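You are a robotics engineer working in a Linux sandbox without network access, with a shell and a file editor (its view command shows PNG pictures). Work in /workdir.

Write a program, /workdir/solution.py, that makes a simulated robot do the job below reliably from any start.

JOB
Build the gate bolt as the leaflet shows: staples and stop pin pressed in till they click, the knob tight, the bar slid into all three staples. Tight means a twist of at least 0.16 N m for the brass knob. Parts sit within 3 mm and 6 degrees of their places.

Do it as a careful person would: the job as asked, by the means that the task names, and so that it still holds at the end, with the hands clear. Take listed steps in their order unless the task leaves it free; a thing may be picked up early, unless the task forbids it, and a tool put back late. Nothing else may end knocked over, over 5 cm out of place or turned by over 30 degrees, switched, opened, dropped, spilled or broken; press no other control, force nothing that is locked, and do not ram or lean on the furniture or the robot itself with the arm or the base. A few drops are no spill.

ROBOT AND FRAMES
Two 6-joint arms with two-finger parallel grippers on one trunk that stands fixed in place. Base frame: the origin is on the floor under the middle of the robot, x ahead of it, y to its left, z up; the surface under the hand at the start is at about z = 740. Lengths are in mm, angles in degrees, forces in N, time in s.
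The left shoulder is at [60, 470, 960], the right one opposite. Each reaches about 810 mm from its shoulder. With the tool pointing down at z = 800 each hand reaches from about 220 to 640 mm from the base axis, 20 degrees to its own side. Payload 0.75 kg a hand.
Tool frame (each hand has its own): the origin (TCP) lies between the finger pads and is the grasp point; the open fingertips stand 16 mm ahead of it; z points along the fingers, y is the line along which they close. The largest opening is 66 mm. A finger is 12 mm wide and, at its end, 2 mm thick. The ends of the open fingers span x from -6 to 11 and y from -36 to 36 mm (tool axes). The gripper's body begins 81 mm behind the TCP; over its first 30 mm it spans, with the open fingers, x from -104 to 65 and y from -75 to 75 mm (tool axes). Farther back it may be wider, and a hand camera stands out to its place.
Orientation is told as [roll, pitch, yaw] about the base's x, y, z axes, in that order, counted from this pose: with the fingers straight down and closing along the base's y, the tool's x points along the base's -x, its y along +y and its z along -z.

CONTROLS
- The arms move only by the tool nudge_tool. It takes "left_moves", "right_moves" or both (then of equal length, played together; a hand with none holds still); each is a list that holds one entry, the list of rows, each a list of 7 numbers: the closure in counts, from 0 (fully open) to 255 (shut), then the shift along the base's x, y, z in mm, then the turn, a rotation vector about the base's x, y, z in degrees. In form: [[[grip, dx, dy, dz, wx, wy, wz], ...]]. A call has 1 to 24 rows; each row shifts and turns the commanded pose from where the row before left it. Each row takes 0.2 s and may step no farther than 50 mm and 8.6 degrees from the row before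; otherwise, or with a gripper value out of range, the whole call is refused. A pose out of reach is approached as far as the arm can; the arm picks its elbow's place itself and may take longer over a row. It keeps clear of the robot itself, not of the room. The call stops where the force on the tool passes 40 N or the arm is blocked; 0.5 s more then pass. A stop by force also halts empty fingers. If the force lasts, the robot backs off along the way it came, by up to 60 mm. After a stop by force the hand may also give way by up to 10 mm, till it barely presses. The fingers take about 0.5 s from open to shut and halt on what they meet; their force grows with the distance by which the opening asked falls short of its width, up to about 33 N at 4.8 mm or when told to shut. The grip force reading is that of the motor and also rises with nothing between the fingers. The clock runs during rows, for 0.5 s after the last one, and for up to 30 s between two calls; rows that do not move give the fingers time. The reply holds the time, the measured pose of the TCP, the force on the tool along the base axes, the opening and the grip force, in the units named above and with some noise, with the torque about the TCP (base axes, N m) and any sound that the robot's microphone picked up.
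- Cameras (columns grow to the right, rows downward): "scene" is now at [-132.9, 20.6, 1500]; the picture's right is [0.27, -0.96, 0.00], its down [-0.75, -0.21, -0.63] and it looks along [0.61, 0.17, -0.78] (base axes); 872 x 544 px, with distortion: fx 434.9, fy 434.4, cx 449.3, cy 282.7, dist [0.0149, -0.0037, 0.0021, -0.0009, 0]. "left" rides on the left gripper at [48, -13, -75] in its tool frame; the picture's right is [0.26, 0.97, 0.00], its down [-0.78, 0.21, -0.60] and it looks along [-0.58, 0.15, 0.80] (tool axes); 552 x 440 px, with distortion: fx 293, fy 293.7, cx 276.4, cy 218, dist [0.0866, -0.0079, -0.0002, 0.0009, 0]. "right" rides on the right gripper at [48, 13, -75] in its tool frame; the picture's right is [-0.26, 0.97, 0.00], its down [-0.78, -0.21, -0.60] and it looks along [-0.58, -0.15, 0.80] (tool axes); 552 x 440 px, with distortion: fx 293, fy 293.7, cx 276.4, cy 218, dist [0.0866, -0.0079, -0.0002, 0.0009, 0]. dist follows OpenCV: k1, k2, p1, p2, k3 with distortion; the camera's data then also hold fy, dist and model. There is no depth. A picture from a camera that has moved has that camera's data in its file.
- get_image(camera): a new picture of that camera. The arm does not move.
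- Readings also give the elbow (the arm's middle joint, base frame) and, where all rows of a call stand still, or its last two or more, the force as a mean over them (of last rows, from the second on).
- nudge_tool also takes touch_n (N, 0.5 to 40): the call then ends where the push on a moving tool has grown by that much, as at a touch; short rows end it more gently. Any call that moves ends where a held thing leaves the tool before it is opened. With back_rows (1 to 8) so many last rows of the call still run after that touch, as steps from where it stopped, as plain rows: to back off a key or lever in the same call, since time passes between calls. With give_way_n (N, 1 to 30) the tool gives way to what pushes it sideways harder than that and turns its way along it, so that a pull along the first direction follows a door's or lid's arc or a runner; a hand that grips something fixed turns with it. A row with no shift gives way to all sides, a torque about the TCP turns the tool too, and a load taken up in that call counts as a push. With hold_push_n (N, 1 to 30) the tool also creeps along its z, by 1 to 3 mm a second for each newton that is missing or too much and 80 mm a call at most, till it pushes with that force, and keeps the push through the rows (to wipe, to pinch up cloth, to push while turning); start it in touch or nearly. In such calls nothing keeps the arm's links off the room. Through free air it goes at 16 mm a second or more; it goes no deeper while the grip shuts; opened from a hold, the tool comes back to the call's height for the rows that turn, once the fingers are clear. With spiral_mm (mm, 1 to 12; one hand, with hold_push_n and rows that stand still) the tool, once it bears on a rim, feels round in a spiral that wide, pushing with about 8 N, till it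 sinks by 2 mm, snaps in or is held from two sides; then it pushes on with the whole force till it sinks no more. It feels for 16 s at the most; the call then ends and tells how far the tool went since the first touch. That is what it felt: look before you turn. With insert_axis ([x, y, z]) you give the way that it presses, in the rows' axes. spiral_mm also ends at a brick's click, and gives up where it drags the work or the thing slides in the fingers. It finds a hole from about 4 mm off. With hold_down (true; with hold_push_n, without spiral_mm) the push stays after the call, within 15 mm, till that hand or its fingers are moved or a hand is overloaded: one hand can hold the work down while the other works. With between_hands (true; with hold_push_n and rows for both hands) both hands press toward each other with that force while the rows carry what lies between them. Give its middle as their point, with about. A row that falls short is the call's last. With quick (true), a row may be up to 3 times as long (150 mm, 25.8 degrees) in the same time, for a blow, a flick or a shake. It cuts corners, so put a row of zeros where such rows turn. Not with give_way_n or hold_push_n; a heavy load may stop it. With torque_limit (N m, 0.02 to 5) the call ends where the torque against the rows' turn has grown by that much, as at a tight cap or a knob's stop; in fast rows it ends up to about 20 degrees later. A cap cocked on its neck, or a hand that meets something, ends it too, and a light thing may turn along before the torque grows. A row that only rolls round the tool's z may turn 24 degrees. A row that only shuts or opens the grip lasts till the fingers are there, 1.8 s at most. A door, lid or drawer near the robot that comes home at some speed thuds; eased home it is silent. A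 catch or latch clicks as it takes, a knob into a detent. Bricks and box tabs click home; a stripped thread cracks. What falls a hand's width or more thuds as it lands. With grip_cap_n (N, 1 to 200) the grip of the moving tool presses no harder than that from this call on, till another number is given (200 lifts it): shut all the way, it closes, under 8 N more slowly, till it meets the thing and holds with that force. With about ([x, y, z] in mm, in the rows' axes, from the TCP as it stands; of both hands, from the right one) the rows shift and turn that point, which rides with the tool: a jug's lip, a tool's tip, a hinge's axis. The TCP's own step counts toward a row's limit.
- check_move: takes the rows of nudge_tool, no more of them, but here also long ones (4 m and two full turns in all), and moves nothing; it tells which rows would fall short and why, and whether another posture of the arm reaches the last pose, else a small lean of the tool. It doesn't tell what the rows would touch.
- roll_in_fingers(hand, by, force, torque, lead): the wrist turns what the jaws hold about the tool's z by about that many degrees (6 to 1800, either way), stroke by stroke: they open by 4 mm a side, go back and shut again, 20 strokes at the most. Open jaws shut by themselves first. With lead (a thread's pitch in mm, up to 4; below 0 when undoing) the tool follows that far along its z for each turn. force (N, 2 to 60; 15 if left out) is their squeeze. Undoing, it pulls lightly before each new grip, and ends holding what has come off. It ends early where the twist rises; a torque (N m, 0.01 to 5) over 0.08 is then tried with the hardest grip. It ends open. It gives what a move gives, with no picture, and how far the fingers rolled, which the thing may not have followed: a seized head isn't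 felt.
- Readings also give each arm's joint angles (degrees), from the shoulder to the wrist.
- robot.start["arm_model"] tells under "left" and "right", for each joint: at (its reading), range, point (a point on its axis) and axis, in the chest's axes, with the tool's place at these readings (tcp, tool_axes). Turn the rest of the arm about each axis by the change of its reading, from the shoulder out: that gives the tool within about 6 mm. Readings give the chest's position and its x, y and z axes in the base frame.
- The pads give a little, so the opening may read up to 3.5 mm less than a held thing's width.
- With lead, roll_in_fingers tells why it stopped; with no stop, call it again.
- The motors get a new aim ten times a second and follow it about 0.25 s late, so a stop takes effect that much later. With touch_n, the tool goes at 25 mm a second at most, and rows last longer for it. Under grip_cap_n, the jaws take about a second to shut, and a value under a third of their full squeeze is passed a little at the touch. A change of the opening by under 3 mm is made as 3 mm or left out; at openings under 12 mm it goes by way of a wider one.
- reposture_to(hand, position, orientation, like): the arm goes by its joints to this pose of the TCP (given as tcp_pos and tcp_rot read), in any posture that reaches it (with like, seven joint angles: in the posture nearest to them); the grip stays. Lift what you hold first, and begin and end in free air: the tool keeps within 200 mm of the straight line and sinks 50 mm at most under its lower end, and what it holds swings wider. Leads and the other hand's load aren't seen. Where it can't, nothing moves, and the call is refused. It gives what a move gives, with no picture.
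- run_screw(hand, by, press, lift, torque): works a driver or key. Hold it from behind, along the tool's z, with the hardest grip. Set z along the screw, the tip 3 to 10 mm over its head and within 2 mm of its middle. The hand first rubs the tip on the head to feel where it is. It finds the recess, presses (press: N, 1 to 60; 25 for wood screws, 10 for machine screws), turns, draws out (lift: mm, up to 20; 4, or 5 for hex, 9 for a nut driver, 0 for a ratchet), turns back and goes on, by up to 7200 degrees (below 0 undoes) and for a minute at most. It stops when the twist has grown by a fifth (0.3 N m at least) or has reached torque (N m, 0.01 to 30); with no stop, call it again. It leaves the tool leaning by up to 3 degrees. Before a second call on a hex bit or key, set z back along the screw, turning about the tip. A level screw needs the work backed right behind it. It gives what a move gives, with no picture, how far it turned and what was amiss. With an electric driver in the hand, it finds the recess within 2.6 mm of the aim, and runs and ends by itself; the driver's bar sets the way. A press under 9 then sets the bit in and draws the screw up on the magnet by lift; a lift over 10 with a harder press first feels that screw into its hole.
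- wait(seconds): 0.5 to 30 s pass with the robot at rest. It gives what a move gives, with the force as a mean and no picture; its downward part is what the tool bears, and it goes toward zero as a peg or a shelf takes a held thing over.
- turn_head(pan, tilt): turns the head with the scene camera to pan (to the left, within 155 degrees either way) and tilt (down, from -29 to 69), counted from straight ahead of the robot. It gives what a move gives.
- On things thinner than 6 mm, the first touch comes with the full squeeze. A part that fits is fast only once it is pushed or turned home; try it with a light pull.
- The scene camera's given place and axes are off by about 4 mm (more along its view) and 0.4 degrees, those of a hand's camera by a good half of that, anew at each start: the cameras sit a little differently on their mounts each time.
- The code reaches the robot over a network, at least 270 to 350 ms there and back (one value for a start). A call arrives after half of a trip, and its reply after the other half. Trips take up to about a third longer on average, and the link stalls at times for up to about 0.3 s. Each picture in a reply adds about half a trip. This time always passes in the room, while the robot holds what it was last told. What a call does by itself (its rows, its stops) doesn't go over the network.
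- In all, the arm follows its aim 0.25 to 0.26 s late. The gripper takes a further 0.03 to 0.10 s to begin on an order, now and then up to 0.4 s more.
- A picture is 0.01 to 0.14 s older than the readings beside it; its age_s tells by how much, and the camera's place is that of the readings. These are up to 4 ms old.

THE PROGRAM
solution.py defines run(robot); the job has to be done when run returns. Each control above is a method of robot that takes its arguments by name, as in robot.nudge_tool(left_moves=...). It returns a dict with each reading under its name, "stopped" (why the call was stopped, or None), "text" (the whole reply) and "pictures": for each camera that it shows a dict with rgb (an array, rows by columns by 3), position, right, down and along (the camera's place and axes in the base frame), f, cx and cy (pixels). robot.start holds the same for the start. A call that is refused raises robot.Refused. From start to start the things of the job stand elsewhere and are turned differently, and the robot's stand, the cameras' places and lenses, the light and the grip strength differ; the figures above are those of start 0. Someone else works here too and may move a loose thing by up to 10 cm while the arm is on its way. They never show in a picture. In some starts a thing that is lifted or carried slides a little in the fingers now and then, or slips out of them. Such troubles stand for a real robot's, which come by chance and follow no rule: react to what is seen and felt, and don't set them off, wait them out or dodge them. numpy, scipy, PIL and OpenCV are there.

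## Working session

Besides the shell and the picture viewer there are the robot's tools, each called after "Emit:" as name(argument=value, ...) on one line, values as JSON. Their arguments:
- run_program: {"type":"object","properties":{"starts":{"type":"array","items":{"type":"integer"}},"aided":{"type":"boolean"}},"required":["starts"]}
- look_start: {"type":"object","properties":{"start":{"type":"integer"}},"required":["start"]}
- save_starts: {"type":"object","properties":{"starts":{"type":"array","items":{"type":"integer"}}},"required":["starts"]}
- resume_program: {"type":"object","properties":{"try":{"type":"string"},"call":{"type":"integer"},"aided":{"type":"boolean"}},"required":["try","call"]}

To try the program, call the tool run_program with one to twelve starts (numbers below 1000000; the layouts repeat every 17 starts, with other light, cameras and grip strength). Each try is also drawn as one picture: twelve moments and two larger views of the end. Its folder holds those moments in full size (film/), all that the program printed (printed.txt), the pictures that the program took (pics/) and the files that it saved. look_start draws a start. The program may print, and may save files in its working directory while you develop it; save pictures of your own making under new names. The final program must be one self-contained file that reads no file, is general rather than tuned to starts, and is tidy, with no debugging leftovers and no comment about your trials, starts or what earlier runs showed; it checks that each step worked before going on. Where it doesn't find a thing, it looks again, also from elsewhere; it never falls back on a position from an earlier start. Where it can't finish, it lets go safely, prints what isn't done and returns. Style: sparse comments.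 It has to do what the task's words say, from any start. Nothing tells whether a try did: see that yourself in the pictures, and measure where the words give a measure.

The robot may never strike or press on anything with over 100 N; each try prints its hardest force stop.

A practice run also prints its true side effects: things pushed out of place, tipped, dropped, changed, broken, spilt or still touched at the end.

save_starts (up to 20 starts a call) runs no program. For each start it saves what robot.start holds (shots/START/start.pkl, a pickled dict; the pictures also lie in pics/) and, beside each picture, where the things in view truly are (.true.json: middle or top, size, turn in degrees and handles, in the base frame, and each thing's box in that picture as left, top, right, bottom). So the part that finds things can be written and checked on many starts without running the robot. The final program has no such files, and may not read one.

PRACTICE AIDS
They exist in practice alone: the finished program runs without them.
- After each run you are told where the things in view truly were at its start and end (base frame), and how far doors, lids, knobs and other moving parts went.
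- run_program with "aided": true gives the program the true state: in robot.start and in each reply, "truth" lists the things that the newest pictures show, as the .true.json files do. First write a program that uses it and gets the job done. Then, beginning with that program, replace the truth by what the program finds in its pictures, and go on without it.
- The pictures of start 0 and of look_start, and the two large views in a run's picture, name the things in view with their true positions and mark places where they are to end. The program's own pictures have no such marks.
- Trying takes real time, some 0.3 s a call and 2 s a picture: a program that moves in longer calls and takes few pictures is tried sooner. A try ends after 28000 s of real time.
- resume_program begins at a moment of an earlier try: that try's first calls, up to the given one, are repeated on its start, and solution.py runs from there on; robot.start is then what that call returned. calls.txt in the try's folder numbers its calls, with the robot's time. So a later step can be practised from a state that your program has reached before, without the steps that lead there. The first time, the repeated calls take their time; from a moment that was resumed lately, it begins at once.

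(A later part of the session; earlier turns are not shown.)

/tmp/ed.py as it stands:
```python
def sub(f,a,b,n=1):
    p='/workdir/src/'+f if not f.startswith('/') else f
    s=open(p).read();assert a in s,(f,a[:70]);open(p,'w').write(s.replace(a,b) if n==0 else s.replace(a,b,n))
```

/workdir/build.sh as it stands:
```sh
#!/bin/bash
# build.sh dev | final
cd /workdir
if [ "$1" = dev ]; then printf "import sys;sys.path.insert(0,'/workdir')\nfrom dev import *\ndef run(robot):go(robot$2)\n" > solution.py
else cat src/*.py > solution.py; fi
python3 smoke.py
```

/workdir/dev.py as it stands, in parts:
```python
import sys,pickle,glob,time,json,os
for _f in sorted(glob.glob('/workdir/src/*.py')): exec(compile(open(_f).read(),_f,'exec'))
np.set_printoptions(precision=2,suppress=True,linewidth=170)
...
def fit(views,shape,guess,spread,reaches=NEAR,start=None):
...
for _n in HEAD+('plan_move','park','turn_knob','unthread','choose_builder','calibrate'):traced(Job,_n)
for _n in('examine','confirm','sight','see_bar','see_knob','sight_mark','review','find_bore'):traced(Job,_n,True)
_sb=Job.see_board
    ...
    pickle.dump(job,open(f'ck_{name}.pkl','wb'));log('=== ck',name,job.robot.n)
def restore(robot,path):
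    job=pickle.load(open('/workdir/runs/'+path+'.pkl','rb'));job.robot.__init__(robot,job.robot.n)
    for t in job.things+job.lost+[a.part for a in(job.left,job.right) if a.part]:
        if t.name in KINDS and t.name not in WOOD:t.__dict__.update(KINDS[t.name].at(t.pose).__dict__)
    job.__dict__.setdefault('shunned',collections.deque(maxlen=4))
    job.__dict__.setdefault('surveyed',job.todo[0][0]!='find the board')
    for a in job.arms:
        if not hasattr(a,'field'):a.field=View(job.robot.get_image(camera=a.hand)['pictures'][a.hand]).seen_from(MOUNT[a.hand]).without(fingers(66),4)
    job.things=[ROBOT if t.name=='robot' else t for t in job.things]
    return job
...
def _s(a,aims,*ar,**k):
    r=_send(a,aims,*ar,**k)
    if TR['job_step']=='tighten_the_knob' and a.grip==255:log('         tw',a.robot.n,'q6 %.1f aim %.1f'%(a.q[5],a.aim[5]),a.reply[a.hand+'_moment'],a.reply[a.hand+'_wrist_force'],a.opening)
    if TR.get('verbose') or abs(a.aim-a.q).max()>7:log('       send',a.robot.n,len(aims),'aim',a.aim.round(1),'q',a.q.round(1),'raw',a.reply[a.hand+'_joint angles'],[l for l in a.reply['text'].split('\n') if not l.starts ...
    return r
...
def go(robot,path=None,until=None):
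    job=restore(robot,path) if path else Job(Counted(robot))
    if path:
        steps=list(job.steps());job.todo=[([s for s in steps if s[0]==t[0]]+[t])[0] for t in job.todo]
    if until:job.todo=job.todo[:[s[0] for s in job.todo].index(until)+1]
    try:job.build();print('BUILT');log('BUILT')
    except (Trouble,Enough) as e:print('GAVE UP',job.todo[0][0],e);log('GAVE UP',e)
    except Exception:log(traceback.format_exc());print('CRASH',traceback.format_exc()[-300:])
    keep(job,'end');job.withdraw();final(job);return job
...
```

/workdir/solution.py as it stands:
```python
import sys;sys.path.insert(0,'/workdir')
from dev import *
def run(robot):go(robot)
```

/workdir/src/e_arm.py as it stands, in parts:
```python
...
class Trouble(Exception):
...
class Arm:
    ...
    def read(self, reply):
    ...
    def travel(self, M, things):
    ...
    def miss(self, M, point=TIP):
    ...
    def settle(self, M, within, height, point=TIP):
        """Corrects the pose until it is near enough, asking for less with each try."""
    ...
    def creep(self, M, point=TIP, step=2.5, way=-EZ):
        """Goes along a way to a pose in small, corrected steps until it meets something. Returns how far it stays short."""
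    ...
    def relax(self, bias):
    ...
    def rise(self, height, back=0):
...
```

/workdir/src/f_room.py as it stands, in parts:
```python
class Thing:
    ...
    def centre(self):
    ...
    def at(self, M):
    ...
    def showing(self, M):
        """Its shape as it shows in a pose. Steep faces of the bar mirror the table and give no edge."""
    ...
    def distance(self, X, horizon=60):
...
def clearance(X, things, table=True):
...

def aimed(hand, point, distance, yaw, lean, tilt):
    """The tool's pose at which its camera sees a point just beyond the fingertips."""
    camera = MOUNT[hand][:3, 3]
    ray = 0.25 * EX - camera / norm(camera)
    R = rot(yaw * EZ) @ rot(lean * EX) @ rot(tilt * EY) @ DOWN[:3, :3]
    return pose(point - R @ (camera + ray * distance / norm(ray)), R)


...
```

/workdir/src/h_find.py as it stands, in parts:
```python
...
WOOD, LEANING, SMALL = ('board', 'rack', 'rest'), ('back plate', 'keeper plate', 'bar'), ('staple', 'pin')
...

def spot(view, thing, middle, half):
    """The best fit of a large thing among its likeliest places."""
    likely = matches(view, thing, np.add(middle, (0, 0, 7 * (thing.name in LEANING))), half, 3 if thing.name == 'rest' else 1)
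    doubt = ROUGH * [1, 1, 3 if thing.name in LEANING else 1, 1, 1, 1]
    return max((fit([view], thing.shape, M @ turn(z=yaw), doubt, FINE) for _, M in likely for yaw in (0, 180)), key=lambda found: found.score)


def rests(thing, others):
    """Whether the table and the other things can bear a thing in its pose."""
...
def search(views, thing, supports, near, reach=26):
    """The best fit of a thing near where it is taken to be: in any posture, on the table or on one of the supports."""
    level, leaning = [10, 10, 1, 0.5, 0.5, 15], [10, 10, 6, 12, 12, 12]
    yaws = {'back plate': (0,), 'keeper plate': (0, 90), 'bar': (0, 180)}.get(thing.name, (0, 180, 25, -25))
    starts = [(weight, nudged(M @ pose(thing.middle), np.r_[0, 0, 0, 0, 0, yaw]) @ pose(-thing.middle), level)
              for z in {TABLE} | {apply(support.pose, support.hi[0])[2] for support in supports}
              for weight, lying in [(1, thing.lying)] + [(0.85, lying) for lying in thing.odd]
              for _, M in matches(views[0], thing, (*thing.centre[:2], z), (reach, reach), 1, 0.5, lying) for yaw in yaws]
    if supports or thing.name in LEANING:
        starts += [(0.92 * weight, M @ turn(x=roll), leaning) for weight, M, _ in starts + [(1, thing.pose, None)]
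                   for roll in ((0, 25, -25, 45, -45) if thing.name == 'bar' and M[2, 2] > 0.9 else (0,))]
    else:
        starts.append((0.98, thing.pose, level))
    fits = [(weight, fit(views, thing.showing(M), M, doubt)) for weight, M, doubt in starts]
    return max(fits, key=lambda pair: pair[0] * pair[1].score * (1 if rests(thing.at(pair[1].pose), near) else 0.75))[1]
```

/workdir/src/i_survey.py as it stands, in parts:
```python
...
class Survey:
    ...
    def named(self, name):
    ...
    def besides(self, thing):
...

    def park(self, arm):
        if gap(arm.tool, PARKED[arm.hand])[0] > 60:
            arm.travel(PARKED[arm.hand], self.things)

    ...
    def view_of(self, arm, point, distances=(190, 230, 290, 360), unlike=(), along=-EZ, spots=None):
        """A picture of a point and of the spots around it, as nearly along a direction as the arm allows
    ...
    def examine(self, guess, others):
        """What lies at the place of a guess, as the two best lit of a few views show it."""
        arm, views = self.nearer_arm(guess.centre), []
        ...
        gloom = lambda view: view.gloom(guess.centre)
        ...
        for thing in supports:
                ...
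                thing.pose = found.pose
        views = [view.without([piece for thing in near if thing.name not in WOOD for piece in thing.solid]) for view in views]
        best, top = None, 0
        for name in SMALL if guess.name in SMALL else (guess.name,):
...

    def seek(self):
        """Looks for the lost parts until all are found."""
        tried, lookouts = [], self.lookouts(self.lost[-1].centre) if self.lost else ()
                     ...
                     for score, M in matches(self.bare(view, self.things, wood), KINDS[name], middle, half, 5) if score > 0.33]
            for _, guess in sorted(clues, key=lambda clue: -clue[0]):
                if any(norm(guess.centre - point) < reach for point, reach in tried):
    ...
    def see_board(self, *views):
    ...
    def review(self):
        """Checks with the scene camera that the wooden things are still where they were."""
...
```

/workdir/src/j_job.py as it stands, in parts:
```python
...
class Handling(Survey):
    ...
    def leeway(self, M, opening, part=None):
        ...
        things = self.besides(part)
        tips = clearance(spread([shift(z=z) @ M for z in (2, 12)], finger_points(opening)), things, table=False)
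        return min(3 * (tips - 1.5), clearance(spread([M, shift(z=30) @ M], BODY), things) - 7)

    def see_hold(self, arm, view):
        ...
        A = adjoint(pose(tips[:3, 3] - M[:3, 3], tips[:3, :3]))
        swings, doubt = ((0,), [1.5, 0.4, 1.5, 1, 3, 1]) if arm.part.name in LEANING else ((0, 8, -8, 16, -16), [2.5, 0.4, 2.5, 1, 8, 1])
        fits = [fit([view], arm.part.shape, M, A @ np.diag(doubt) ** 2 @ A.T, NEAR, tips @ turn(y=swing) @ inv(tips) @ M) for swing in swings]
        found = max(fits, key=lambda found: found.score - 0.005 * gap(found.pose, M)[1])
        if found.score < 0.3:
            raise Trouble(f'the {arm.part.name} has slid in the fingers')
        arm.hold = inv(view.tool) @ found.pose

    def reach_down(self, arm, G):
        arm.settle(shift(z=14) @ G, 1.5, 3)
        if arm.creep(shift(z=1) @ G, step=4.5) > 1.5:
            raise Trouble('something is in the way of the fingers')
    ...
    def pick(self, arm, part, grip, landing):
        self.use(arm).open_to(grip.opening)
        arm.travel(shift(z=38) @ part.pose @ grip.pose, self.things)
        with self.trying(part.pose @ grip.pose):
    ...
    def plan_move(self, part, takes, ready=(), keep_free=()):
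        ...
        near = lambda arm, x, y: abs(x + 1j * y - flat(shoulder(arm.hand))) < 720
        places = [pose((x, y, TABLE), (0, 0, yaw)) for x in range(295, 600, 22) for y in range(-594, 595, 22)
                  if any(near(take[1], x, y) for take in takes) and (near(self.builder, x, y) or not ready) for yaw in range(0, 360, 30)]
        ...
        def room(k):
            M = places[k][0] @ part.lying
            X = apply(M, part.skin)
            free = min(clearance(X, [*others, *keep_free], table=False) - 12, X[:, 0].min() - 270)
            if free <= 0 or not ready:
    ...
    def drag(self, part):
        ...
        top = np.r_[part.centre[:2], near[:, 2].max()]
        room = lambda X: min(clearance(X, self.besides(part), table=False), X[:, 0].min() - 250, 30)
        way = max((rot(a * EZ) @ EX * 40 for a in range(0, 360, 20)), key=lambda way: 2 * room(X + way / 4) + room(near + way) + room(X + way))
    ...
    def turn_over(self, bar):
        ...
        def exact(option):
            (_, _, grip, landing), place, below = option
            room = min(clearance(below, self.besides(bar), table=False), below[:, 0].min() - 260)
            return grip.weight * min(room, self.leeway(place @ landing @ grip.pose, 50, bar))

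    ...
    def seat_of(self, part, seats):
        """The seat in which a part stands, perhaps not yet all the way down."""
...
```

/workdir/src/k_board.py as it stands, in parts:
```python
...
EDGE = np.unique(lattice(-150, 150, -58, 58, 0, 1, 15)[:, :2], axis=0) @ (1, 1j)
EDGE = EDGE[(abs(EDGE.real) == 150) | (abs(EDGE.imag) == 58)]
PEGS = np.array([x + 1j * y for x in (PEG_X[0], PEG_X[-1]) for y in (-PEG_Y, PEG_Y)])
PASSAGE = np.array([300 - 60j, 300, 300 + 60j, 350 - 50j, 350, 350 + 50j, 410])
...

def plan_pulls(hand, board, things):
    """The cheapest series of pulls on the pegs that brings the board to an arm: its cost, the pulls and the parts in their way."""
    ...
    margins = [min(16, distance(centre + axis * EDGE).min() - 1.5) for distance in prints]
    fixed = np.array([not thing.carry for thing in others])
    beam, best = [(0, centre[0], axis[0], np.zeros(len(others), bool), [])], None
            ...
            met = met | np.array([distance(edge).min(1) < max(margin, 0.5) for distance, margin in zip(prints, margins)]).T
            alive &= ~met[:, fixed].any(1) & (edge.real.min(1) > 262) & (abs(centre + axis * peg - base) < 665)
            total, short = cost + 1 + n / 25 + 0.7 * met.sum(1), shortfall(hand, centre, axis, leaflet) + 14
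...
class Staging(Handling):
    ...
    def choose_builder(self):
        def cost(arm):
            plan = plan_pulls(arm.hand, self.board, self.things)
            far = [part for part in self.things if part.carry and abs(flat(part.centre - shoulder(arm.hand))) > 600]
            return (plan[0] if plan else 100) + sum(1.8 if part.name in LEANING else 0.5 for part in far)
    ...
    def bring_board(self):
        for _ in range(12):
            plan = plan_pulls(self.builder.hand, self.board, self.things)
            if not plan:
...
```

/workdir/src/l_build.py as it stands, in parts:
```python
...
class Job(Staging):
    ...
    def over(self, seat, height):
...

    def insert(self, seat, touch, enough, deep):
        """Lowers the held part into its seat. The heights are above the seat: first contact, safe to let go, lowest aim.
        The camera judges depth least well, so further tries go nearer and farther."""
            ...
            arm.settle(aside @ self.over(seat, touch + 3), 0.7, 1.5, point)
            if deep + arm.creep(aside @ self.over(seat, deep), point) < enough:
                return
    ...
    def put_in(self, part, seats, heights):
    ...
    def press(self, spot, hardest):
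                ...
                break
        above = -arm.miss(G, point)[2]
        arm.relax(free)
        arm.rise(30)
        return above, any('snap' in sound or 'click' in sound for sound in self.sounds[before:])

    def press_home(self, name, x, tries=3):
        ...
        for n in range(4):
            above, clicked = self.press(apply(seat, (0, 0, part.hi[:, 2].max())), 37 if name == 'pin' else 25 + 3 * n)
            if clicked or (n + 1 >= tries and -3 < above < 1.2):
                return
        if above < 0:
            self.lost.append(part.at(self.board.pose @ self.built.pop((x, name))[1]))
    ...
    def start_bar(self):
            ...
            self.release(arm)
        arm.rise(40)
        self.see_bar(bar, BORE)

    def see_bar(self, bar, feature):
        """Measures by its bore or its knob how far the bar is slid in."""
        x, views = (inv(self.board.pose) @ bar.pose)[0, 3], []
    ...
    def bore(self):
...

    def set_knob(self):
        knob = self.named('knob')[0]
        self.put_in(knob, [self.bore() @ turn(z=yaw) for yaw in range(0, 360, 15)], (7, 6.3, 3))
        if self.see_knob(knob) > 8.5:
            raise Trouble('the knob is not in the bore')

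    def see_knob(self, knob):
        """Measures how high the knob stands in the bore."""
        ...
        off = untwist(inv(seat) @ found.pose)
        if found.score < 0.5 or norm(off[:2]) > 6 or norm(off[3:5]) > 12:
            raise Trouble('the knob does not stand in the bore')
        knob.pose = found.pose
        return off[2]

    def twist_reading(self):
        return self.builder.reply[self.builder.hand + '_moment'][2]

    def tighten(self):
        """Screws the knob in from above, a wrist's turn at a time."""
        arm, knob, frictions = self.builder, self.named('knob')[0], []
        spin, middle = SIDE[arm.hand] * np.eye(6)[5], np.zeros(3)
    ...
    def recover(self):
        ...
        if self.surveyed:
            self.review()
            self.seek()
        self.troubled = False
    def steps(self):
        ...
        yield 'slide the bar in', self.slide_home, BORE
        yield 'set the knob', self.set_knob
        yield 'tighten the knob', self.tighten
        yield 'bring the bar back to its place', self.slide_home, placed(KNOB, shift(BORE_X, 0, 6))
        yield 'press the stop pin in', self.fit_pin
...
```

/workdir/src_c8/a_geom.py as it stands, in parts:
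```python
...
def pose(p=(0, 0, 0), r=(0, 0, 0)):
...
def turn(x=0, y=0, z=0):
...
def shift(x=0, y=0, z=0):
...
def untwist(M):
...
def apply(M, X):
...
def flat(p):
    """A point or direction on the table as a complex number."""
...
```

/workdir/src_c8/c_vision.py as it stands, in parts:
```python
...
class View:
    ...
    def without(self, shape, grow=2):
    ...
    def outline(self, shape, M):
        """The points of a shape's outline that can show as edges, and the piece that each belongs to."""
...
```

View /workdir/v/a.png

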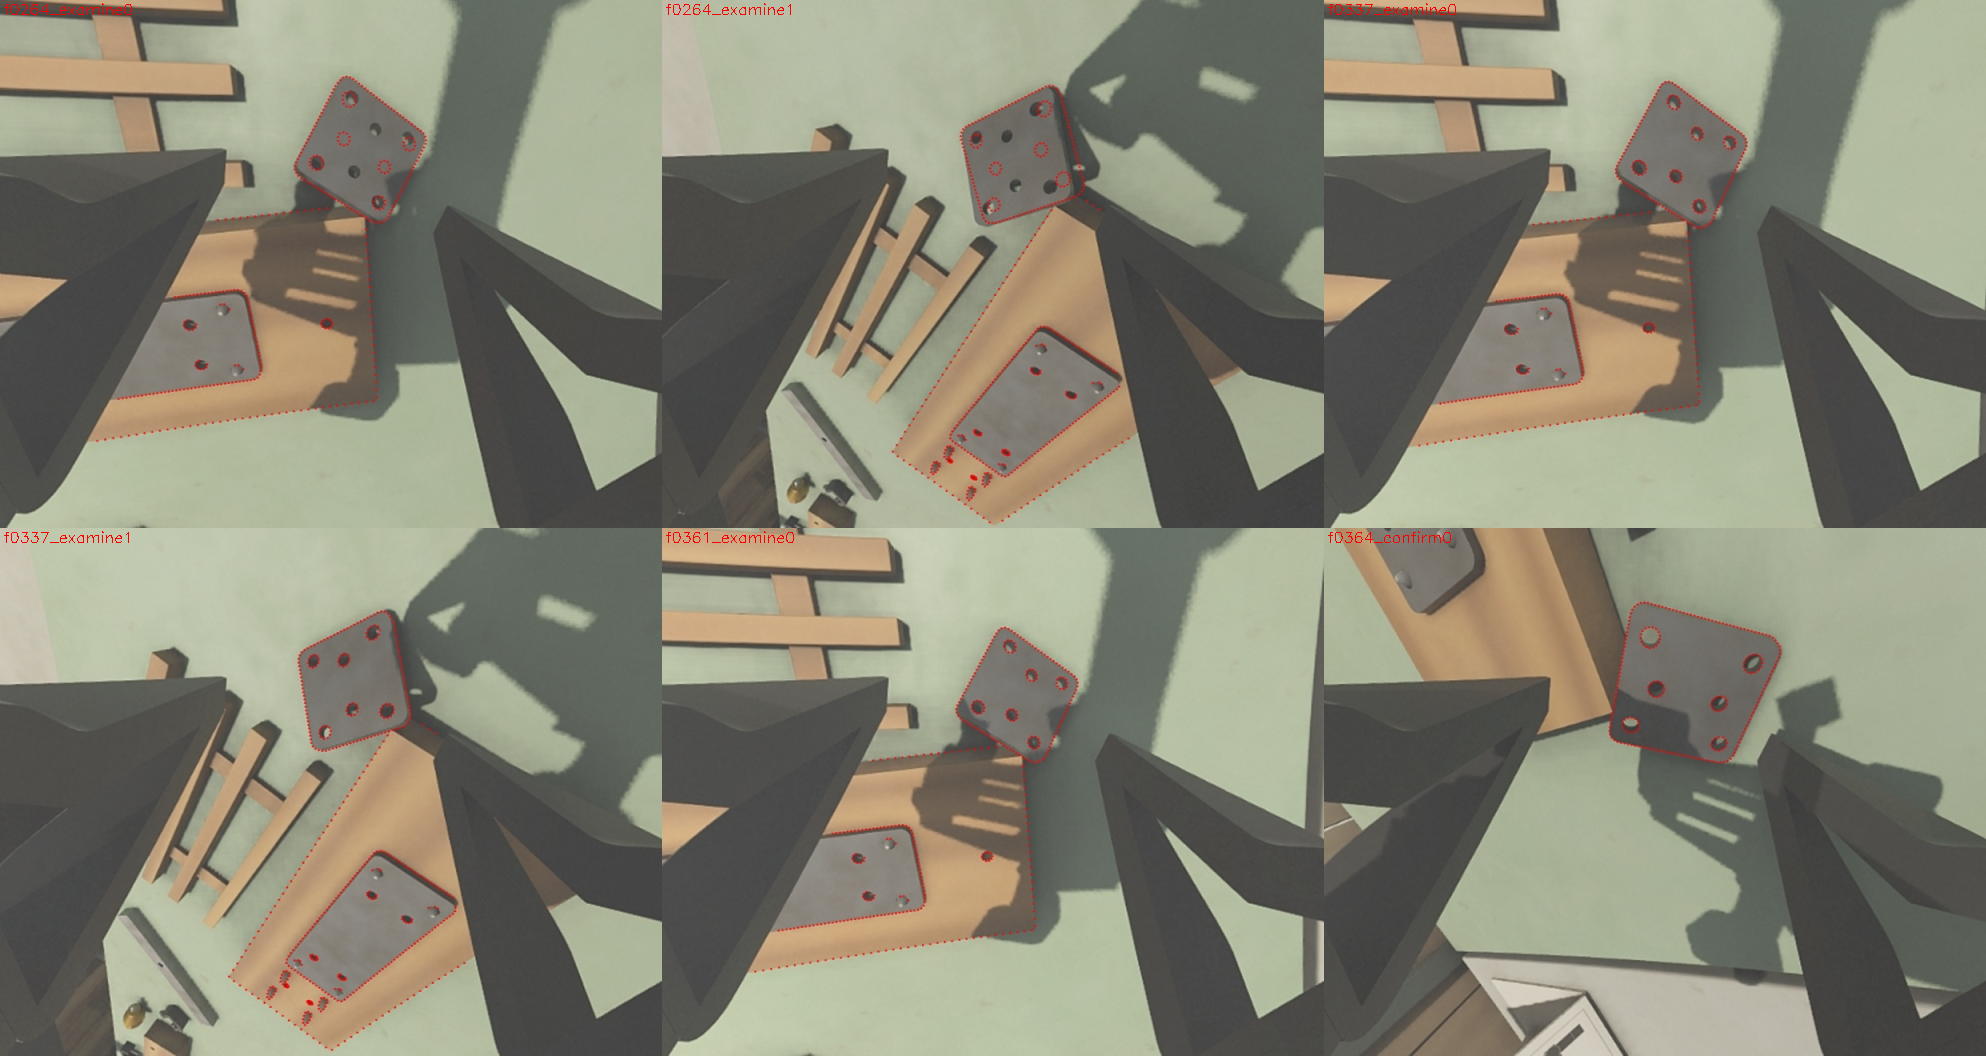

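```bash
cd /workdir && ./S 050 | grep -v '^   n' | cut -c1-130 | awk '/start55/{s=1} /start56/{s=0} !s'; W=190 ./L 050_start63 'open_to|travel|send|let_go|fit\[' | grep -B7 'TROUBLE.*in the way' | cut -c1-170; for s in 52 66; do awk '/TROUBLE/{exit} /sight_mark|fit\[/' runs/050_start$s/log.txt | cut -c1-110; done
```

```text
== 050_start52 BUILT 954 t 2131.0 real 995 cpu 72
TROUBLE 13 find_the_board the left camera does not see the board as expected
TROUBLE 392 press_staple_2_in the held thing left the tool
TROUBLE 723 set_the_knob the held thing left the tool
== 050_start53 BUILT 1090 t 2483.1 real 1103 cpu 90
TROUBLE 252 lay_the_keeper_plate_on_its_pegs the held thing left the tool
TROUBLE 351 lay_the_keeper_plate_on_its_pegs something is in the way of the fingers
TROUBLE 372 lay_the_keeper_plate_on_its_pegs something is in the way of the fingers
TROUBLE 395 lay_the_keeper_plate_on_its_pegs something is in the way of the fingers
TROUBLE 420 lay_the_keeper_plate_on_its_pegs something is in the way of the fingers
TROUBLE 726 start_the_bar the held thing left the tool
== 050_start54 BUILT 840 t 1905.2 real 931 cpu 70
TROUBLE 187 lay_the_back_plate_on_its_pegs the held thing left the tool
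TROUBLE 586 set_the_knob the held thing left the tool
== 050_start56 BUILT 793 t 1809.6 real 895 cpu 76
== 050_start59 BUILT 758 t 1835.1 real 883 cpu 69
TROUBLE 85 bring_the_board_within_reach the staple has moved
== 050_start60 BUILT 834 t 1855.0 real 933 cpu 69
TROUBLE 349 press_staple_3_in the staple has moved
== 050_start62 BUILT 787 t 1784.4 real 896 cpu 69
== 050_start63 BUILT 851 t 1927.6 real 932 cpu 72
TROUBLE 328 press_staple_2_in something is in the way of the fingers
TROUBLE 354 press_staple_2_in something is in the way of the fingers
== 050_start65 GAVE UP it went wrong too often 231 t 561.4 real 285 cpu 37
TROUBLE 251 lay_the_keeper_plate_on_its_pegs the held thing left the tool
== 050_start66 BUILT 852 t 1983.5 real 918 cpu 74
TROUBLE 17 find_the_board the left camera does not see the board as expected
== 050_start67 BUILT 1039 t 2429.0 real 1084 cpu 89
TROUBLE 133 bring_the_board_within_reach the held thing left the tool
TROUBLE 153 bring_the_board_within_reach the board has moved
TROUBLE 230 lay_the_back_plate_on_its_pegs the held thing left the tool
TROUBLE 289 lay_the_back_plate_on_its_pegs the held thing left the tool
TROUBLE 317 lay_the_back_plate_on_its_pegs the held thing left the tool
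    314 > pick left staple[ 325 -110 748] grip(z[ 0.91 0. -0.41],o22,w0.30) @[-1.1 0. 7. ]
      317-317 confirm View staple[ 325 -110 748] 
      317-320 settle @[310.8 -97.2 772.8] 1.50 3 miss [ 0.1 -1.3 0.6 -0.1 -0.1 -0.2] F[-2.3, 5.7, -1.9] 
      320-328 creep @[310.8 -97.2 759.8] => 2.21 miss [-0.3 2.5 -2.6 0.4 -0.1 -0.2] F[-3.5, 7.4, 1.6] 
    314-328 pick => !! something is in the way of the fingers 
  314-328 move => !! something is in the way of the fingers cpu2.6
308-328 fetch => !! something is in the way of the fingers cpu4.5
TROUBLE 328 press_staple_2_in something is in the way of the fingers
--
    341 > pick left staple[ 324 -107 748] grip(z[ 0.91 0. -0.41],o22,w0.30) @[-1.1 0. 7. ]
      345-345 confirm View staple[ 323 -107 748] 
      345-346 settle @[309.7 -99.9 775.1] 1.50 3 miss [ 1. -0.9 1.9 -0. -0.3 0.2] F[1.0, -2.4, -1.9] 
      346-354 creep @[309.7 -99.9 762.1] => 1.69 miss [-1.4 1.6 -2. 0.4 0.6 -0. ] F[0.3, -0.1, -0.6] 
    341-354 pick => !! something is in the way of the fingers 
  341-354 move => !! something is in the way of the fingers cpu2.5
335-354 fetch => !! something is in the way of the fingers cpu4.3
TROUBLE 354 press_staple_2_in something is in the way of the fingers
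  6-6 sight_mark View board[622  82 759] => True  
      fit[16]x4 s=0.82 n=253 d= [-9.5 -1.9 -0.9 -1.3  1.9  2.9]
  9-9 sight_mark View board[622  82 759] => False  
      fit[16]x20 s=0.24 n=248 d= [-35.6   7.7  13.6  -5.4   2.   -3.1]
  11-11 sight_mark View board[622  82 759] => False  
      fit[16]x20 s=0.25 n=202 d= [-22.3  -0.3  -8.   -6.9  -0.9  -5.7]
  13-13 sight_mark View board[622  82 759] => False  
      fit[16]x20 s=0.19 n=206 d= [ 10.1  -9.6 -47.6  -4.7  15.8  -2.6]
  6-6 sight_mark View board[568 -14 759] => True  
      fit[16]x4 s=0.95 n=203 d= [-6.6 -6.4  7.4 -1.1  0.3  2.3]
  10-10 sight_mark View board[562 -16 759] => True  
      fit[16]x1 s=0.97 n=209 d= [-2.3 -2.5  5.5 -1.1 -0.7 -0.9]
  13-13 sight_mark View board[562 -16 759] => False  
      fit[16]x20 s=0.31 n=243 d= [21.2 -5.6 -0.  -2.   2.2 -3.2]
  15-15 sight_mark View board[562 -16 759] => False  
      fit[16]x20 s=0.22 n=262 d= [-18.3  29.3  22.7  -2.8  -9.6  -3.7]
  17-17 sight_mark View board[562 -16 759] => False  
      fit[16]x20 s=0.26 n=260 d= [ 23.2 -41.1   1.1  -3.1   1.8  -2. ]
```

```bash
cd /workdir && cp -r src src_c9 && cat > /tmp/e1.py <<'E'
from ed import sub
import os;os.chdir('/workdir/src')
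# table outline
sub('h_find.py','''def spot(view, thing, middle, half):''','''def inland(outline, z):
    """How far points, given as complex numbers, lie within an outline."""
    corners = flat(outline.T)
    sides = np.roll(corners, -1) - corners
    return ((z[..., None] - corners) * sides.conj() / abs(sides)).imag.min(-1)


def spot(view, thing, middle, half):''')
sub('i_survey.py','''    def park(self, arm):''','''    def free_space(self, X, things):
        """How far points on the table stay from the things and from its edge."""
        return min(clearance(X, things, table=False), 7 + inland(self.table, flat(X.T)).min() / 3)

    def park(self, arm):''')
sub('j_job.py','''min(clearance(X, [*others, *keep_free], table=False) - 12, X[:, 0].min() - 270)''','''self.free_space(X, [*others, *keep_free]) - 12''')
sub('j_job.py','''            X = apply(M, part.skin)
            free = self.free_space(X, [''','''            free = self.free_space(apply(M, part.skin), [''')
sub('j_job.py','''min(clearance(X, self.besides(part), table=False), X[:, 0].min() - 250, 30)''','''min(self.free_space(X, self.besides(part)), 30)''')
sub('j_job.py','''            room = min(clearance(below, self.besides(bar), table=False), below[:, 0].min() - 260)
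            return grip.weight * min(room, self''','''            return grip.weight * min(self.free_space(below, self.besides(bar)), self''')
sub('j_job.py','''for y in range(-594, 595, 22)''','''for y in range(-660, 661, 22)''')
sub('k_board.py','def plan_pulls(hand, board, things):','def plan_pulls(hand, board, things, table):')
sub('k_board.py','''    fixed = np.array([not''','''    brink = min(0, inland(table, centre + axis * EDGE).min() - 1.5)
    fixed = np.array([not''')
sub('k_board.py','(edge.real.min(1) > 262)','(inland(table, edge[:, CORNERS]).min(1) > brink)')
sub('k_board.py','PEGS = np','CORNERS = abs(EDGE) == abs(EDGE).max()\nPEGS = np')
sub('k_board.py','self.board, self.things)\n            far','self.board, self.things, self.table)\n            far')
sub('k_board.py','plan_pulls(self.builder.hand, self.board, self.things)','plan_pulls(self.builder.hand, self.board, self.things, self.table)')
# hunches
sub('i_survey.py','''    def seek(self):
        """Looks for the lost parts until all are found."""''','''    def seek(self, *hunches):
        """Looks for the lost parts until all are found."""''')
sub('i_survey.py','''            for _, guess in sorted(clues, key=lambda clue: -clue[0]):''','''            for guess in [guess for _, guess in sorted(clues, key=lambda clue: -clue[0])] + list(hunches):''')
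sub('l_build.py','''            self.review()
            self.seek()''','''            self.review()
            self.seek(*map(copy.copy, self.lost))''')
# search refinement
sub('h_find.py','''    fits = [(weight, fit(views, thing.showing(M), M, doubt)) for weight, M, doubt in starts]
    return max(fits, key=lambda pair: pair[0] * pair[1].score * (1 if rests(thing.at(pair[1].pose), near) else 0.75))[1]
''','''    fits = [(weight, fit(views, thing.showing(M), M, doubt)) for weight, M, doubt in starts]
    merit = lambda pair: pair[0] * pair[1].score * (1 if rests(thing.at(pair[1].pose), near) else 0.75)
    if supports or thing.name in LEANING:
        best = max(fits, key=merit)[1].pose
        fits += [(0.92, fit(views, thing.showing(best), best @ turn(z=yaw), leaning)) for yaw in yaws[:1 + (thing.name in LEANING)]]
    return max(fits, key=merit)[1]
''')
# approach
sub('f_room.py','''def aimed(hand''','''def above(G, height):
    """A pose from which the open fingers come down to G without moving sideways."""
    up = EZ - G[:3, 1] * G[2, 1]
    return pose(up * height / norm(up)) @ G


def aimed(hand''')
sub('j_job.py','[shift(z=z) @ M for z in (2, 12)]','[above(M, z) for z in (2, 12)]')
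sub('j_job.py','[M, shift(z=30) @ M], BODY','[M, above(M, 30)], BODY')
sub('j_job.py','''        arm.settle(shift(z=14) @ G, 1.5, 3)
        if arm.creep(shift(z=1) @ G, step=4.5) > 1.5:''','''        arm.settle(above(G, 14), 1.5, 3)
        if arm.creep(above(G, 1), TIP, 4.5, (G - above(G, 1))[:3, 3]) > 1.5:''')
sub('j_job.py','arm.travel(shift(z=38) @ part.pose @ grip.pose','arm.travel(above(part.pose @ grip.pose, 38)')
sub('l_build.py','''        above = -arm.miss(G, point)[2]
        arm.relax(free)
        arm.rise(30)
        return above, any''','''        height = -arm.miss(G, point)[2]
        arm.relax(free)
        arm.rise(30)
        return height, any''')
sub('l_build.py','''            above, clicked = self''','''            height, clicked = self''')
sub('l_build.py','-3 < above < 1.2','-3 < height < 1.2')
sub('l_build.py','if above < 0:','if height < 0:')
# hold
sub('j_job.py','''        swings, doubt = ((0,), [1.5, 0.4, 1.5, 1, 3, 1]) if arm.part.name in LEANING else ((0, 8, -8, 16, -16), [2.5, 0.4, 2.5, 1, 8, 1])
        fits = [fit([view], arm.part.shape, M, A @ np.diag(doubt) ** 2 @ A.T, NEAR, tips @ turn(y=swing) @ inv(tips) @ M) for swing in swings]
        found = max(fits, key=lambda found: found.score - 0.005 * gap(found.pose, M)[1])
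        if found.score < 0.3:
            raise Trouble(f'the {arm.part.name} has slid in the fingers')
        arm.hold = inv(view.tool) @ found.pose
''','''        if arm.part.name in LEANING:
            rounds, doubt, enough = [[(0, 0, 0)]], [1.5, 0.4, 1.5, 1, 3, 1], 0.35
        else:
            rounds, doubt, enough = [[(0, 0, swing) for swing in (0, 8, -8, 16, -16)]], [2.5, 0.4, 2.5, 1, 8, 1], 0.58
        for slips in rounds + [itertools.product((0, 4, -4), (0, 4, -4), (0, 12, -12, 24, -24))]:
            starts = [tips @ shift(x, 0, z) @ turn(y=swing) @ inv(tips) @ M for x, z, swing in slips]
            found = max((fit([view], arm.part.shape, start, A @ np.diag(doubt) ** 2 @ A.T) for start in starts),
                        key=lambda found: found.score - 0.005 * gap(found.pose, M)[1])
            if found.score > enough:
                arm.hold = inv(view.tool) @ found.pose
                return
            enough = max(enough, 0.6)
        raise Trouble(f'the {arm.part.name} has slid in the fingers')
''')
# knob
sub('l_build.py','''    def insert(self, seat, touch, enough, deep):
        """Lowers the held part into its seat. The heights are above the seat: first contact, safe to let go, lowest aim.''','''    def insert(self, seat, touch, enough, deep, floor=-10):
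        """Lowers the held part into its seat. The heights are above the seat: first contact, safe to let go, lowest aim, lowest possible.''')
sub('l_build.py','if deep + arm.creep(aside @ self.over(seat, deep), point) < enough:','if floor < deep + arm.creep(aside @ self.over(seat, deep), point) < enough:')
sub('l_build.py','''    def set_knob(self):
        knob = self.named('knob')[0]
        self.put_in(knob, [self.bore() @ turn(z=yaw) for yaw in range(0, 360, 15)], (7, 6.3, 3))
        if self.see_knob(knob) > 8.5:
            raise Trouble('the knob is not in the bore')
''','''    def fit_knob(self):
        knob, seats = self.named('knob')[0], [self.bore() @ turn(z=yaw) for yaw in range(0, 360, 15)]
        if self.seat_of(knob, seats) is None:
            self.put_in(knob, seats, (7, 6.85, 3, 4))
        self.see_knob(knob)
        self.tighten(knob)
        if self.see_knob(knob) > 2.5:
            raise Trouble('the knob is stuck above the bar')
''')
sub('l_build.py','''        if found.score < 0.5 or norm(off[:2]) > 6 or norm(off[3:5]) > 12:
            raise Trouble('the knob does not stand in the bore')
        knob.pose = found.pose
''','''        if found.score < 0.6 or norm(off[:2]) > 6 or norm(off[3:5]) > 12 or not -2.5 < off[2] < 8.5:
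            knob.pose = seat @ knob.lying
            raise Trouble('the knob does not stand in the bore')
        knob.pose, bar = found.pose, self.named('bar')[0]
        bar.pose = bar.pose @ shift(off[0])
''')
sub('l_build.py','''    def tighten(self):
        """Screws the knob in from above, a wrist's turn at a time."""
        arm, knob, frictions = self.builder, self.named('knob')[0], []''','''    def tighten(self, knob):
        """Screws the knob in from above, a wrist's turn at a time."""
        arm, frictions = self.builder, []''')
sub('l_build.py','''        arm.rise(40)
        if self.see_knob(knob) > 2.5:
            raise Trouble('the knob is stuck above the bar')

    def turn_knob''','''        arm.rise(40)

    def turn_knob''')
sub('l_build.py','''        yield 'set the knob', self.set_knob
        yield 'tighten the knob', self.tighten
''','''        yield 'screw the knob in', self.fit_knob
''')
sub('i_survey.py','''        views = [view.without([piece for thing in near if thing.name not in WOOD for piece in thing.solid]) for view in views]
''','''        if guess.name == 'knob':
            supports += [thing for thing in near if thing.name == 'bar' and thing.distance(guess.centre[None]) < 30]
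        else:
            views = [view.without([piece for thing in near if thing.name not in WOOD for piece in thing.solid]) for view in views]
''')
sub('../dev.py',"TR['job_step']=='tighten_the_knob' and a.grip==255","TR['job_step']=='screw_the_knob_in' and a.grip==255 and not a.part and a.opening>20")
sub('../dev.py',"""        steps=list(job.steps());job.todo=""","""        job.todo=[('screw the knob in',) if t[0]=='tighten the knob' else t for t in job.todo if t[0]!='set the knob']
        steps=list(job.steps());job.todo=""")
sub('../dev.py',"def restore(robot,path):","Job.set_knob=None\ndef restore(robot,path):")
E
cd /tmp && python3 e1.py; cd /workdir; grep -n "plan_pulls" /tmp/sim.py; cat smoke.py
```

```text
import os,pickle,runpy,sys,shutil
os.makedirs('/tmp/smoke',exist_ok=True);os.chdir('/tmp/smoke')
if os.path.exists('log.txt'):os.remove('log.txt')
class Done(BaseException):pass
class R:
    start=pickle.load(open('/workdir/shots/3/start.pkl','rb'));n=0
    class Refused(Exception):pass
    def __getattr__(s,k):
        def f(**a):
            R.n+=1
            if R.n>6:raise Done
            return dict(R.start,stopped=None)
        return f
try:runpy.run_path('/workdir/solution.py')['run'](R())
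except Done:print('smoke ok',R.n)
```

```bash
cd /workdir && cat > /tmp/e2.py <<'E'
from ed import sub
import os,re;os.chdir('/workdir/src')
s=open('l_build.py').read()
a=s.index('    def fit_knob(self):');b=s.index('    def twist_reading')
s=s[:a]+'''    def fit_knob(self):
        knob = self.named('knob')[0]
        if self.knob_height(knob) > 8.5:
            self.put_in(knob, [self.bore() @ turn(z=yaw) for yaw in range(0, 360, 15)], (7, 6.85, 3, 4))
            if self.knob_height(knob) > 8.5:
                raise Trouble('the knob does not stand in the bore')
        self.tighten(knob)
        if self.knob_height(knob) > 2.5:
            raise Trouble('the knob is not down on the bar')

    def knob_height(self, knob):
        """Measures how high the knob stands in the bore. Out of it, its height counts as endless."""
        bar, seat, views = self.named('bar')[0], self.board.pose @ self.bore(), []
        while len(views) < 4 and norm(knob.centre - seat[:3, 3]) < 30:
            for _ in range(2):
                views.append(self.view_of(self.builder, apply(seat, (0, 0, 20)), unlike=views))
            self.see_board(*[view.without(bar.solid + knob.solid, 3) for view in views[-2:]])
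            found = max((fit(views[-2:], KNOB, seat @ shift(z=z), [2.5, 2.5, 3, 3, 3, 0.1]) for z in (0, 5)), key=lambda found: found.score)
            off = untwist(inv(seat) @ found.pose)
            if found.score > 0.6 and norm(off[:2]) < 6 and norm(off[3:5]) < 12 and off[2] > -2.5:
                knob.pose, bar.pose = found.pose, bar.pose @ shift(off[0])
                return off[2]
        return np.inf

'''+s[b:]
open('l_build.py','w').write(s)
sub('l_build.py','''            self.review()
''','''            before = self.board.pose
            self.review()
            for part in self.things:
                if part.carry and (abs(apply(inv(before), part.centre) - 25 * EZ) < (150, 58, 25)).all():
                    part.pose = self.board.pose @ inv(before) @ part.pose
''')
sub('../dev.py',"'see_knob'","'knob_height'")
sub('../dev.py',"Job.set_knob=None\n","Job.set_knob=Job.g=None\n")
E
cd /tmp && python3 e2.py; cd /workdir; cat /tmp/sim.py | head -50; ./build.sh dev ",'050_start55/ck_tighten_the_knob'"
```

```text
exec(open('/tmp/maps.py').read().split("if __name__")[0])
from multiprocessing import Pool
import dev
class R:
    n=0
    class Refused(Exception):pass
class Dry(Job):
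    def __init__(s,things):
        s.cal=Calibration();s.robot=R;s.lost=[];s.shunned=[];s.L=[];s.random=np.random.default_rng(0)
        s.arms=s.left,s.right=[Arm.__new__(Arm) for h in SIDE]
        for a,h in zip(s.arms,SIDE):a.hand=h;a.cal=s.cal;a.robot=R;a.part=None;a.q=np.zeros(6)
        s.things=[t if t is ROBOT else Thing(t.name,t.shape).at(t.pose) if t.name=='leaflet' else KINDS[t.name].at(t.pose) for t in things if t.name!='robot']+[ROBOT];s.board=s.named('board')[0];s.builder=s.left;s.track=[]
    def locate(s,p):pass
    def calibrate(s,*a):pass
    def pick(s,arm,part,grip,landing):arm.part=part;s.things.remove(part);s.L.append(f"{arm.hand[0]}:{part.name[:3]}{grip.weight:.1f}")
    def put_down(s,arm,place,by=9):arm.part.pose=place@arm.part.lying;s.things.append(arm.part);s.L[-1]+='>'
    def pull(s,p):
        s.L.append(f'PULL{p.hand[0]}{abs(p.way):.0f}');c,a=p.track[-1];e=s.random.normal()*.03*abs(p.way)/100;a2=a*np.exp(1j*e);s.track.append(s.board.at(s.board.pose));s.board.pose=s.board_at(c+(a-a2)*p.peg,a2).pose
    def dry(s):
        s.choose_builder();s.L.append(s.builder.hand.upper());s.bring_board();s.img=plan_img(s.things,.42,s.track,str(s.n))
        s.L.append(f'B{s.board.pose[:2,3].round()}{heading(s.board.pose[:,0]):.0f}')
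        def do(part,seats):
            m=max([0]+[o[0] for o in s.seatings(part,seats)]);seat=s.fetch(part,seats,[]);s.L[-1]+=f'({m:.0f})';s.board.reshape(s.board.shape+placed(part.shape,seat))
        for n,x in(('back plate',-10),('keeper plate',102)):do(s.named(n)[0],[shift(x)@turn(z=y) for y in(0,180)])
        for x in STAPLE_X:
            seats=[shift(x,0,5)@turn(z=y) for y in(0,180)]
            do(min(s.named('staple'),key=lambda part:norm(part.centre-shoulder(s.builder.hand))+300*(not s.plan_mount(part,s.seatings(part,seats)))),seats)
        sh=s.board.shape;do(s.named('bar')[0],[shift(-163,0,11)]);s.board.reshape(sh+placed(BAR,shift(20,0,11)))
        do(s.named('knob')[0],[shift(2,0,17)@turn(z=y) for y in range(0,360,15)])
        do(s.named('pin')[0],[shift(PIN_X)@turn(z=y) for y in range(0,360,15)])
dev.log=lambda *a:None
def world2(s):
    W=pickle.load(open('/tmp/worlds.pkl','rb'))[s]
    if s==6:W=W+[u for u in map(from_truth,world(6)) if u]
    for t in W:
        if t.name=='board' and abs(wrap(heading(t.pose[:,0])-HEADS[s]))>90:t.pose=t.pose@turn(z=180)
    if s!=6:
        things,out,T=data(s)
        for name in LEANING:
            if (s,name)==(0,'back plate'):continue
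            vs=[unpack(o[2]) for o in out if o[0]==name];th=KINDS[name].at([t for t in things if t.name==name][0].pose)
            M=search(vs,th,[t for t in things if t.name=="rest" and t.distance(apply(th.pose,th.skin))<15]).pose
            t=[t for t in W if t.name==name][0];M[:2,3]+=(t.centre-th.at(M).centre)[:2];t.pose=M
    return W
def f(s):
    p=f'/tmp/w{s}.pkl'
    if not os.path.exists(p):pickle.dump(world2(s),open(p,'wb'))
    d=Dry(pickle.load(open(p,'rb')));d.n=s;d.img=plan_img(d.things,.42);t0=time.time()
    try:d.dry()
    except Trouble as e:d.L.append('!! '+str(e))
smoke ok 7
```

Emit:
resume_program(try="050_start55", call=840, aided=true)

```text
start 55: the program ran to its end; ended at 2690 s after 398 calls; force stops 0; side effects: none; picture: runs/051_start55/film.png
truly, at the start (base frame, mm): oak show board middle [515.0, 62.0, 758.0], turned -95.0 degrees; back plate middle [339.0, 459.0, 756.0], turned -156.0 degrees; keeper plate middle [289.0, 118.0, 742.0], turned 73.0 degrees; slide bar middle [501.0, 345.0, 746.0], turned -80.0 degrees; guide staple middle [536.0, -141.0, 747.0], turned 136.0 degrees; guide staple middle [362.0, 112.0, 747.0], turned -90.0 degrees; guide staple middle [447.0, -230.0, 747.0], turned 41.0 degrees; brass knob middle [269.0, -255.0, 753.0], turned -89.0 degrees; stop pin middle [271.0, 17.0, 748.0], turned 2.0 degrees; staple rack middle [320.0, -180.0, 752.0], turned -90.0 degrees; plate rest middle [345.0, 370.0, 747.0], turned -90.0 degrees
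truly, at the end (base frame, mm): oak show board middle [486.0, 152.0, 758.0], turned -92.0 degrees; back plate middle [486.0, 162.0, 770.0], turned 88.0 degrees; keeper plate middle [481.0, 50.0, 770.0], turned -93.0 degrees; slide bar middle [485.0, 133.0, 779.0], turned -93.0 degrees; guide staple middle [484.0, 117.0, 774.0], turned -93.0 degrees; guide staple middle [488.0, 207.0, 774.0], turned 87.0 degrees; guide staple middle [481.0, 50.0, 774.0], turned 88.0 degrees; brass knob middle [486.0, 151.0, 797.0], turned -104.0 degrees; stop pin middle [491.0, 277.0, 771.0], turned 99.0 degrees; plate rest middle [345.0, 370.0, 747.0], turned -90.0 degrees; staple rack middle [320.0, -180.0, 752.0], turned -90.0 degrees
BUILT
```

```bash
cd /workdir && W=150 ./L 051_start55 'open_to|travel|send|settle|tw |let_go' | head -50; ./build.sh dev
```

```text
##### screw_the_knob_in 840 t 1783.0 real 0 cpu 1
=== ck screw_the_knob_in 840
   see_board s=0.89 [-0. -0. 0.2 -0. 0.1 -0.1]
   see_board s=0.80 [ 0.4 0.4 -0.2 -0. 0.1 0. ]
840-848 knob_height knob[482 156 790] => inf 
    fit[47]x6 s=0.89 n=649 d= [-0. 0. 0.2 0.1 -0. -0.1]
    fit[4]x6 s=0.42 n=91 d= [-0.1 -2.8 -1.6 1.4 -0. -0. ]
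    fit[47]x6 s=0.80 n=612 d= [ 0.4 -0.4 -0.2 0.1 0. 0. ]
    fit[4]x6 s=0.34 n=100 d= [-0.3 -0.5 -5.8 0. -0.1 -0. ]
848 > fetch knob[482 156 790] 
  848-852 examine knob[482 156 790] => knob[481 163 798] 
      fit[47]x51 s=0.89 n=698 d= [-0.3 0.4 0.2 -0. 0.1 0. ]
      fit[4]x51 s=0.81 n=140 d= [-0.1 -0.1 0.2 -0.4 1.3 -0.1]
  852 > move knob[481 163 798] (grip(z[ 0.77 0. -0.64],o42,w1.00),grip(z[ 0.77 0. -0.64],o35,w0.80))
    852-852 plan_move knob[481 163 798] (grip(z[ 0.77 0. -0.64],o42,w1.00),grip(z[ 0.77 0. -0.64],o35,w0.80)) () => (left,grip(z[1. 0. 0.],o42,w1.00),
    852 > pick left knob[481 163 798] grip(z[1. 0. 0.],o42,w1.00) @[-12.8 0. 13. ]
      855-855 confirm View knob[481 163 798] 
          fit[4]x1 s=0.71 n=109 d= [-0.1 0.3 -0.2 0. 0. 0.2]
      857-861 creep @[483.2 153.1 809.4] [ 3.5 0. 16.2] 4.50 [-0.1 -0. -1. ] => -3.45 miss [ 1.6 -1.2 2.9 0. -0.3 -0. ] F[-3.4, 1.7, -1.9] 
      *** 864 [] stopped in row 5 (left hand): the held thing left the tool; the commanded pose is now the measured one
    852-864 pick => !! the left arm was stopped: stopped in row 5 (left hand): the held thing left the tool; the commanded pose is now the measured on
  852-864 move => !! the left arm was stopped: stopped in row 5 (left hand): the held thing left the tool; the commanded pose is now the measured one 
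848-864 fetch => !! the left arm was stopped: stopped in row 5 (left hand): the held thing left the tool; the commanded pose is now the measured one c
TROUBLE 864 screw_the_knob_in the left arm was stopped: stopped in row 5 (left hand): the held thing left the tool; the commanded pose is now the meas
864 > recover
  866-868 review 
      fit[47]x13 s=0.96 n=102 d= [ 1.3 -0.7 -0. -0. -0. -0.4]
      fit[9]x13 s=1.00 n=125 d= [-0.1 0.1 0.1 -0. -0. 0.4]
      fit[6]x13 s=0.95 n=121 d= [ 0.7 0.4 -0. -0. -0. 0.5]
  868 > seek knob[483 174 753]
    871-875 examine knob[483 174 753] => knob[481 164 796] cpu1.6
        fit[47]x51 s=0.82 n=709 d= [-0.1 0.1 -0.6 0. -0. 0. ]
        fit[4]x51 s=0.87 n=169 d= [ -3.7 -0.5 -5.8 -14.8 6. 17.9]
  868-875 seek cpu2.0
864-875 recover cpu2.6
   see_board s=0.85 [ 0.2 0.1 0.2 -0. -0. 0. ]
   see_board s=0.91 [-0.2 -0. -0.1 0. -0. 0. ]
875-883 knob_height knob[481 164 796] => inf 
    fit[47]x6 s=0.85 n=746 d= [ 0.1 -0.2 0.2 -0. 0. 0. ]
    fit[4]x6 s=0.38 n=99 d= [-0.1 -2.3 -5.1 1.3 -0.5 -0. ]
    fit[47]x6 s=0.91 n=618 d= [-0. 0.2 -0.1 -0. -0. 0. ]
    fit[4]x6 s=0.68 n=100 d= [-0.2 -0.4 -7.6 0.5 0.9 -0. ]
883 > fetch knob[481 164 796] 
  883-887 examine knob[481 164 796] => knob[481 164 796] cpu1.6
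      fit[47]x51 s=0.90 n=728 d= [-0.1 -0.1 0.2 0.1 0. 0. ]
      fit[4]x51 s=0.83 n=132 d= [ -3.9 -6.1 12.6 -15.3 -0.2 -6.3]
  887 > move knob[481 164 796] (grip(z[ 0.77 0. -0.64],o42,w1.00),grip(z[ 0.77 0. -0.64],o35,w0.80))
    887-887 plan_move knob[481 164 796] (grip(z[ 0.77 0. -0.64],o42,w1.00),grip(z[ 0.77 0. -0.64],o35,w0.80)) () => (left,grip(z[1. 0. 0.],o42,w1.00),
    887 > pick left knob[481 164 796] grip(z[1. 0. 0.],o42,w1.00) @[-12.8 0. 13. ]
smoke ok 7
```

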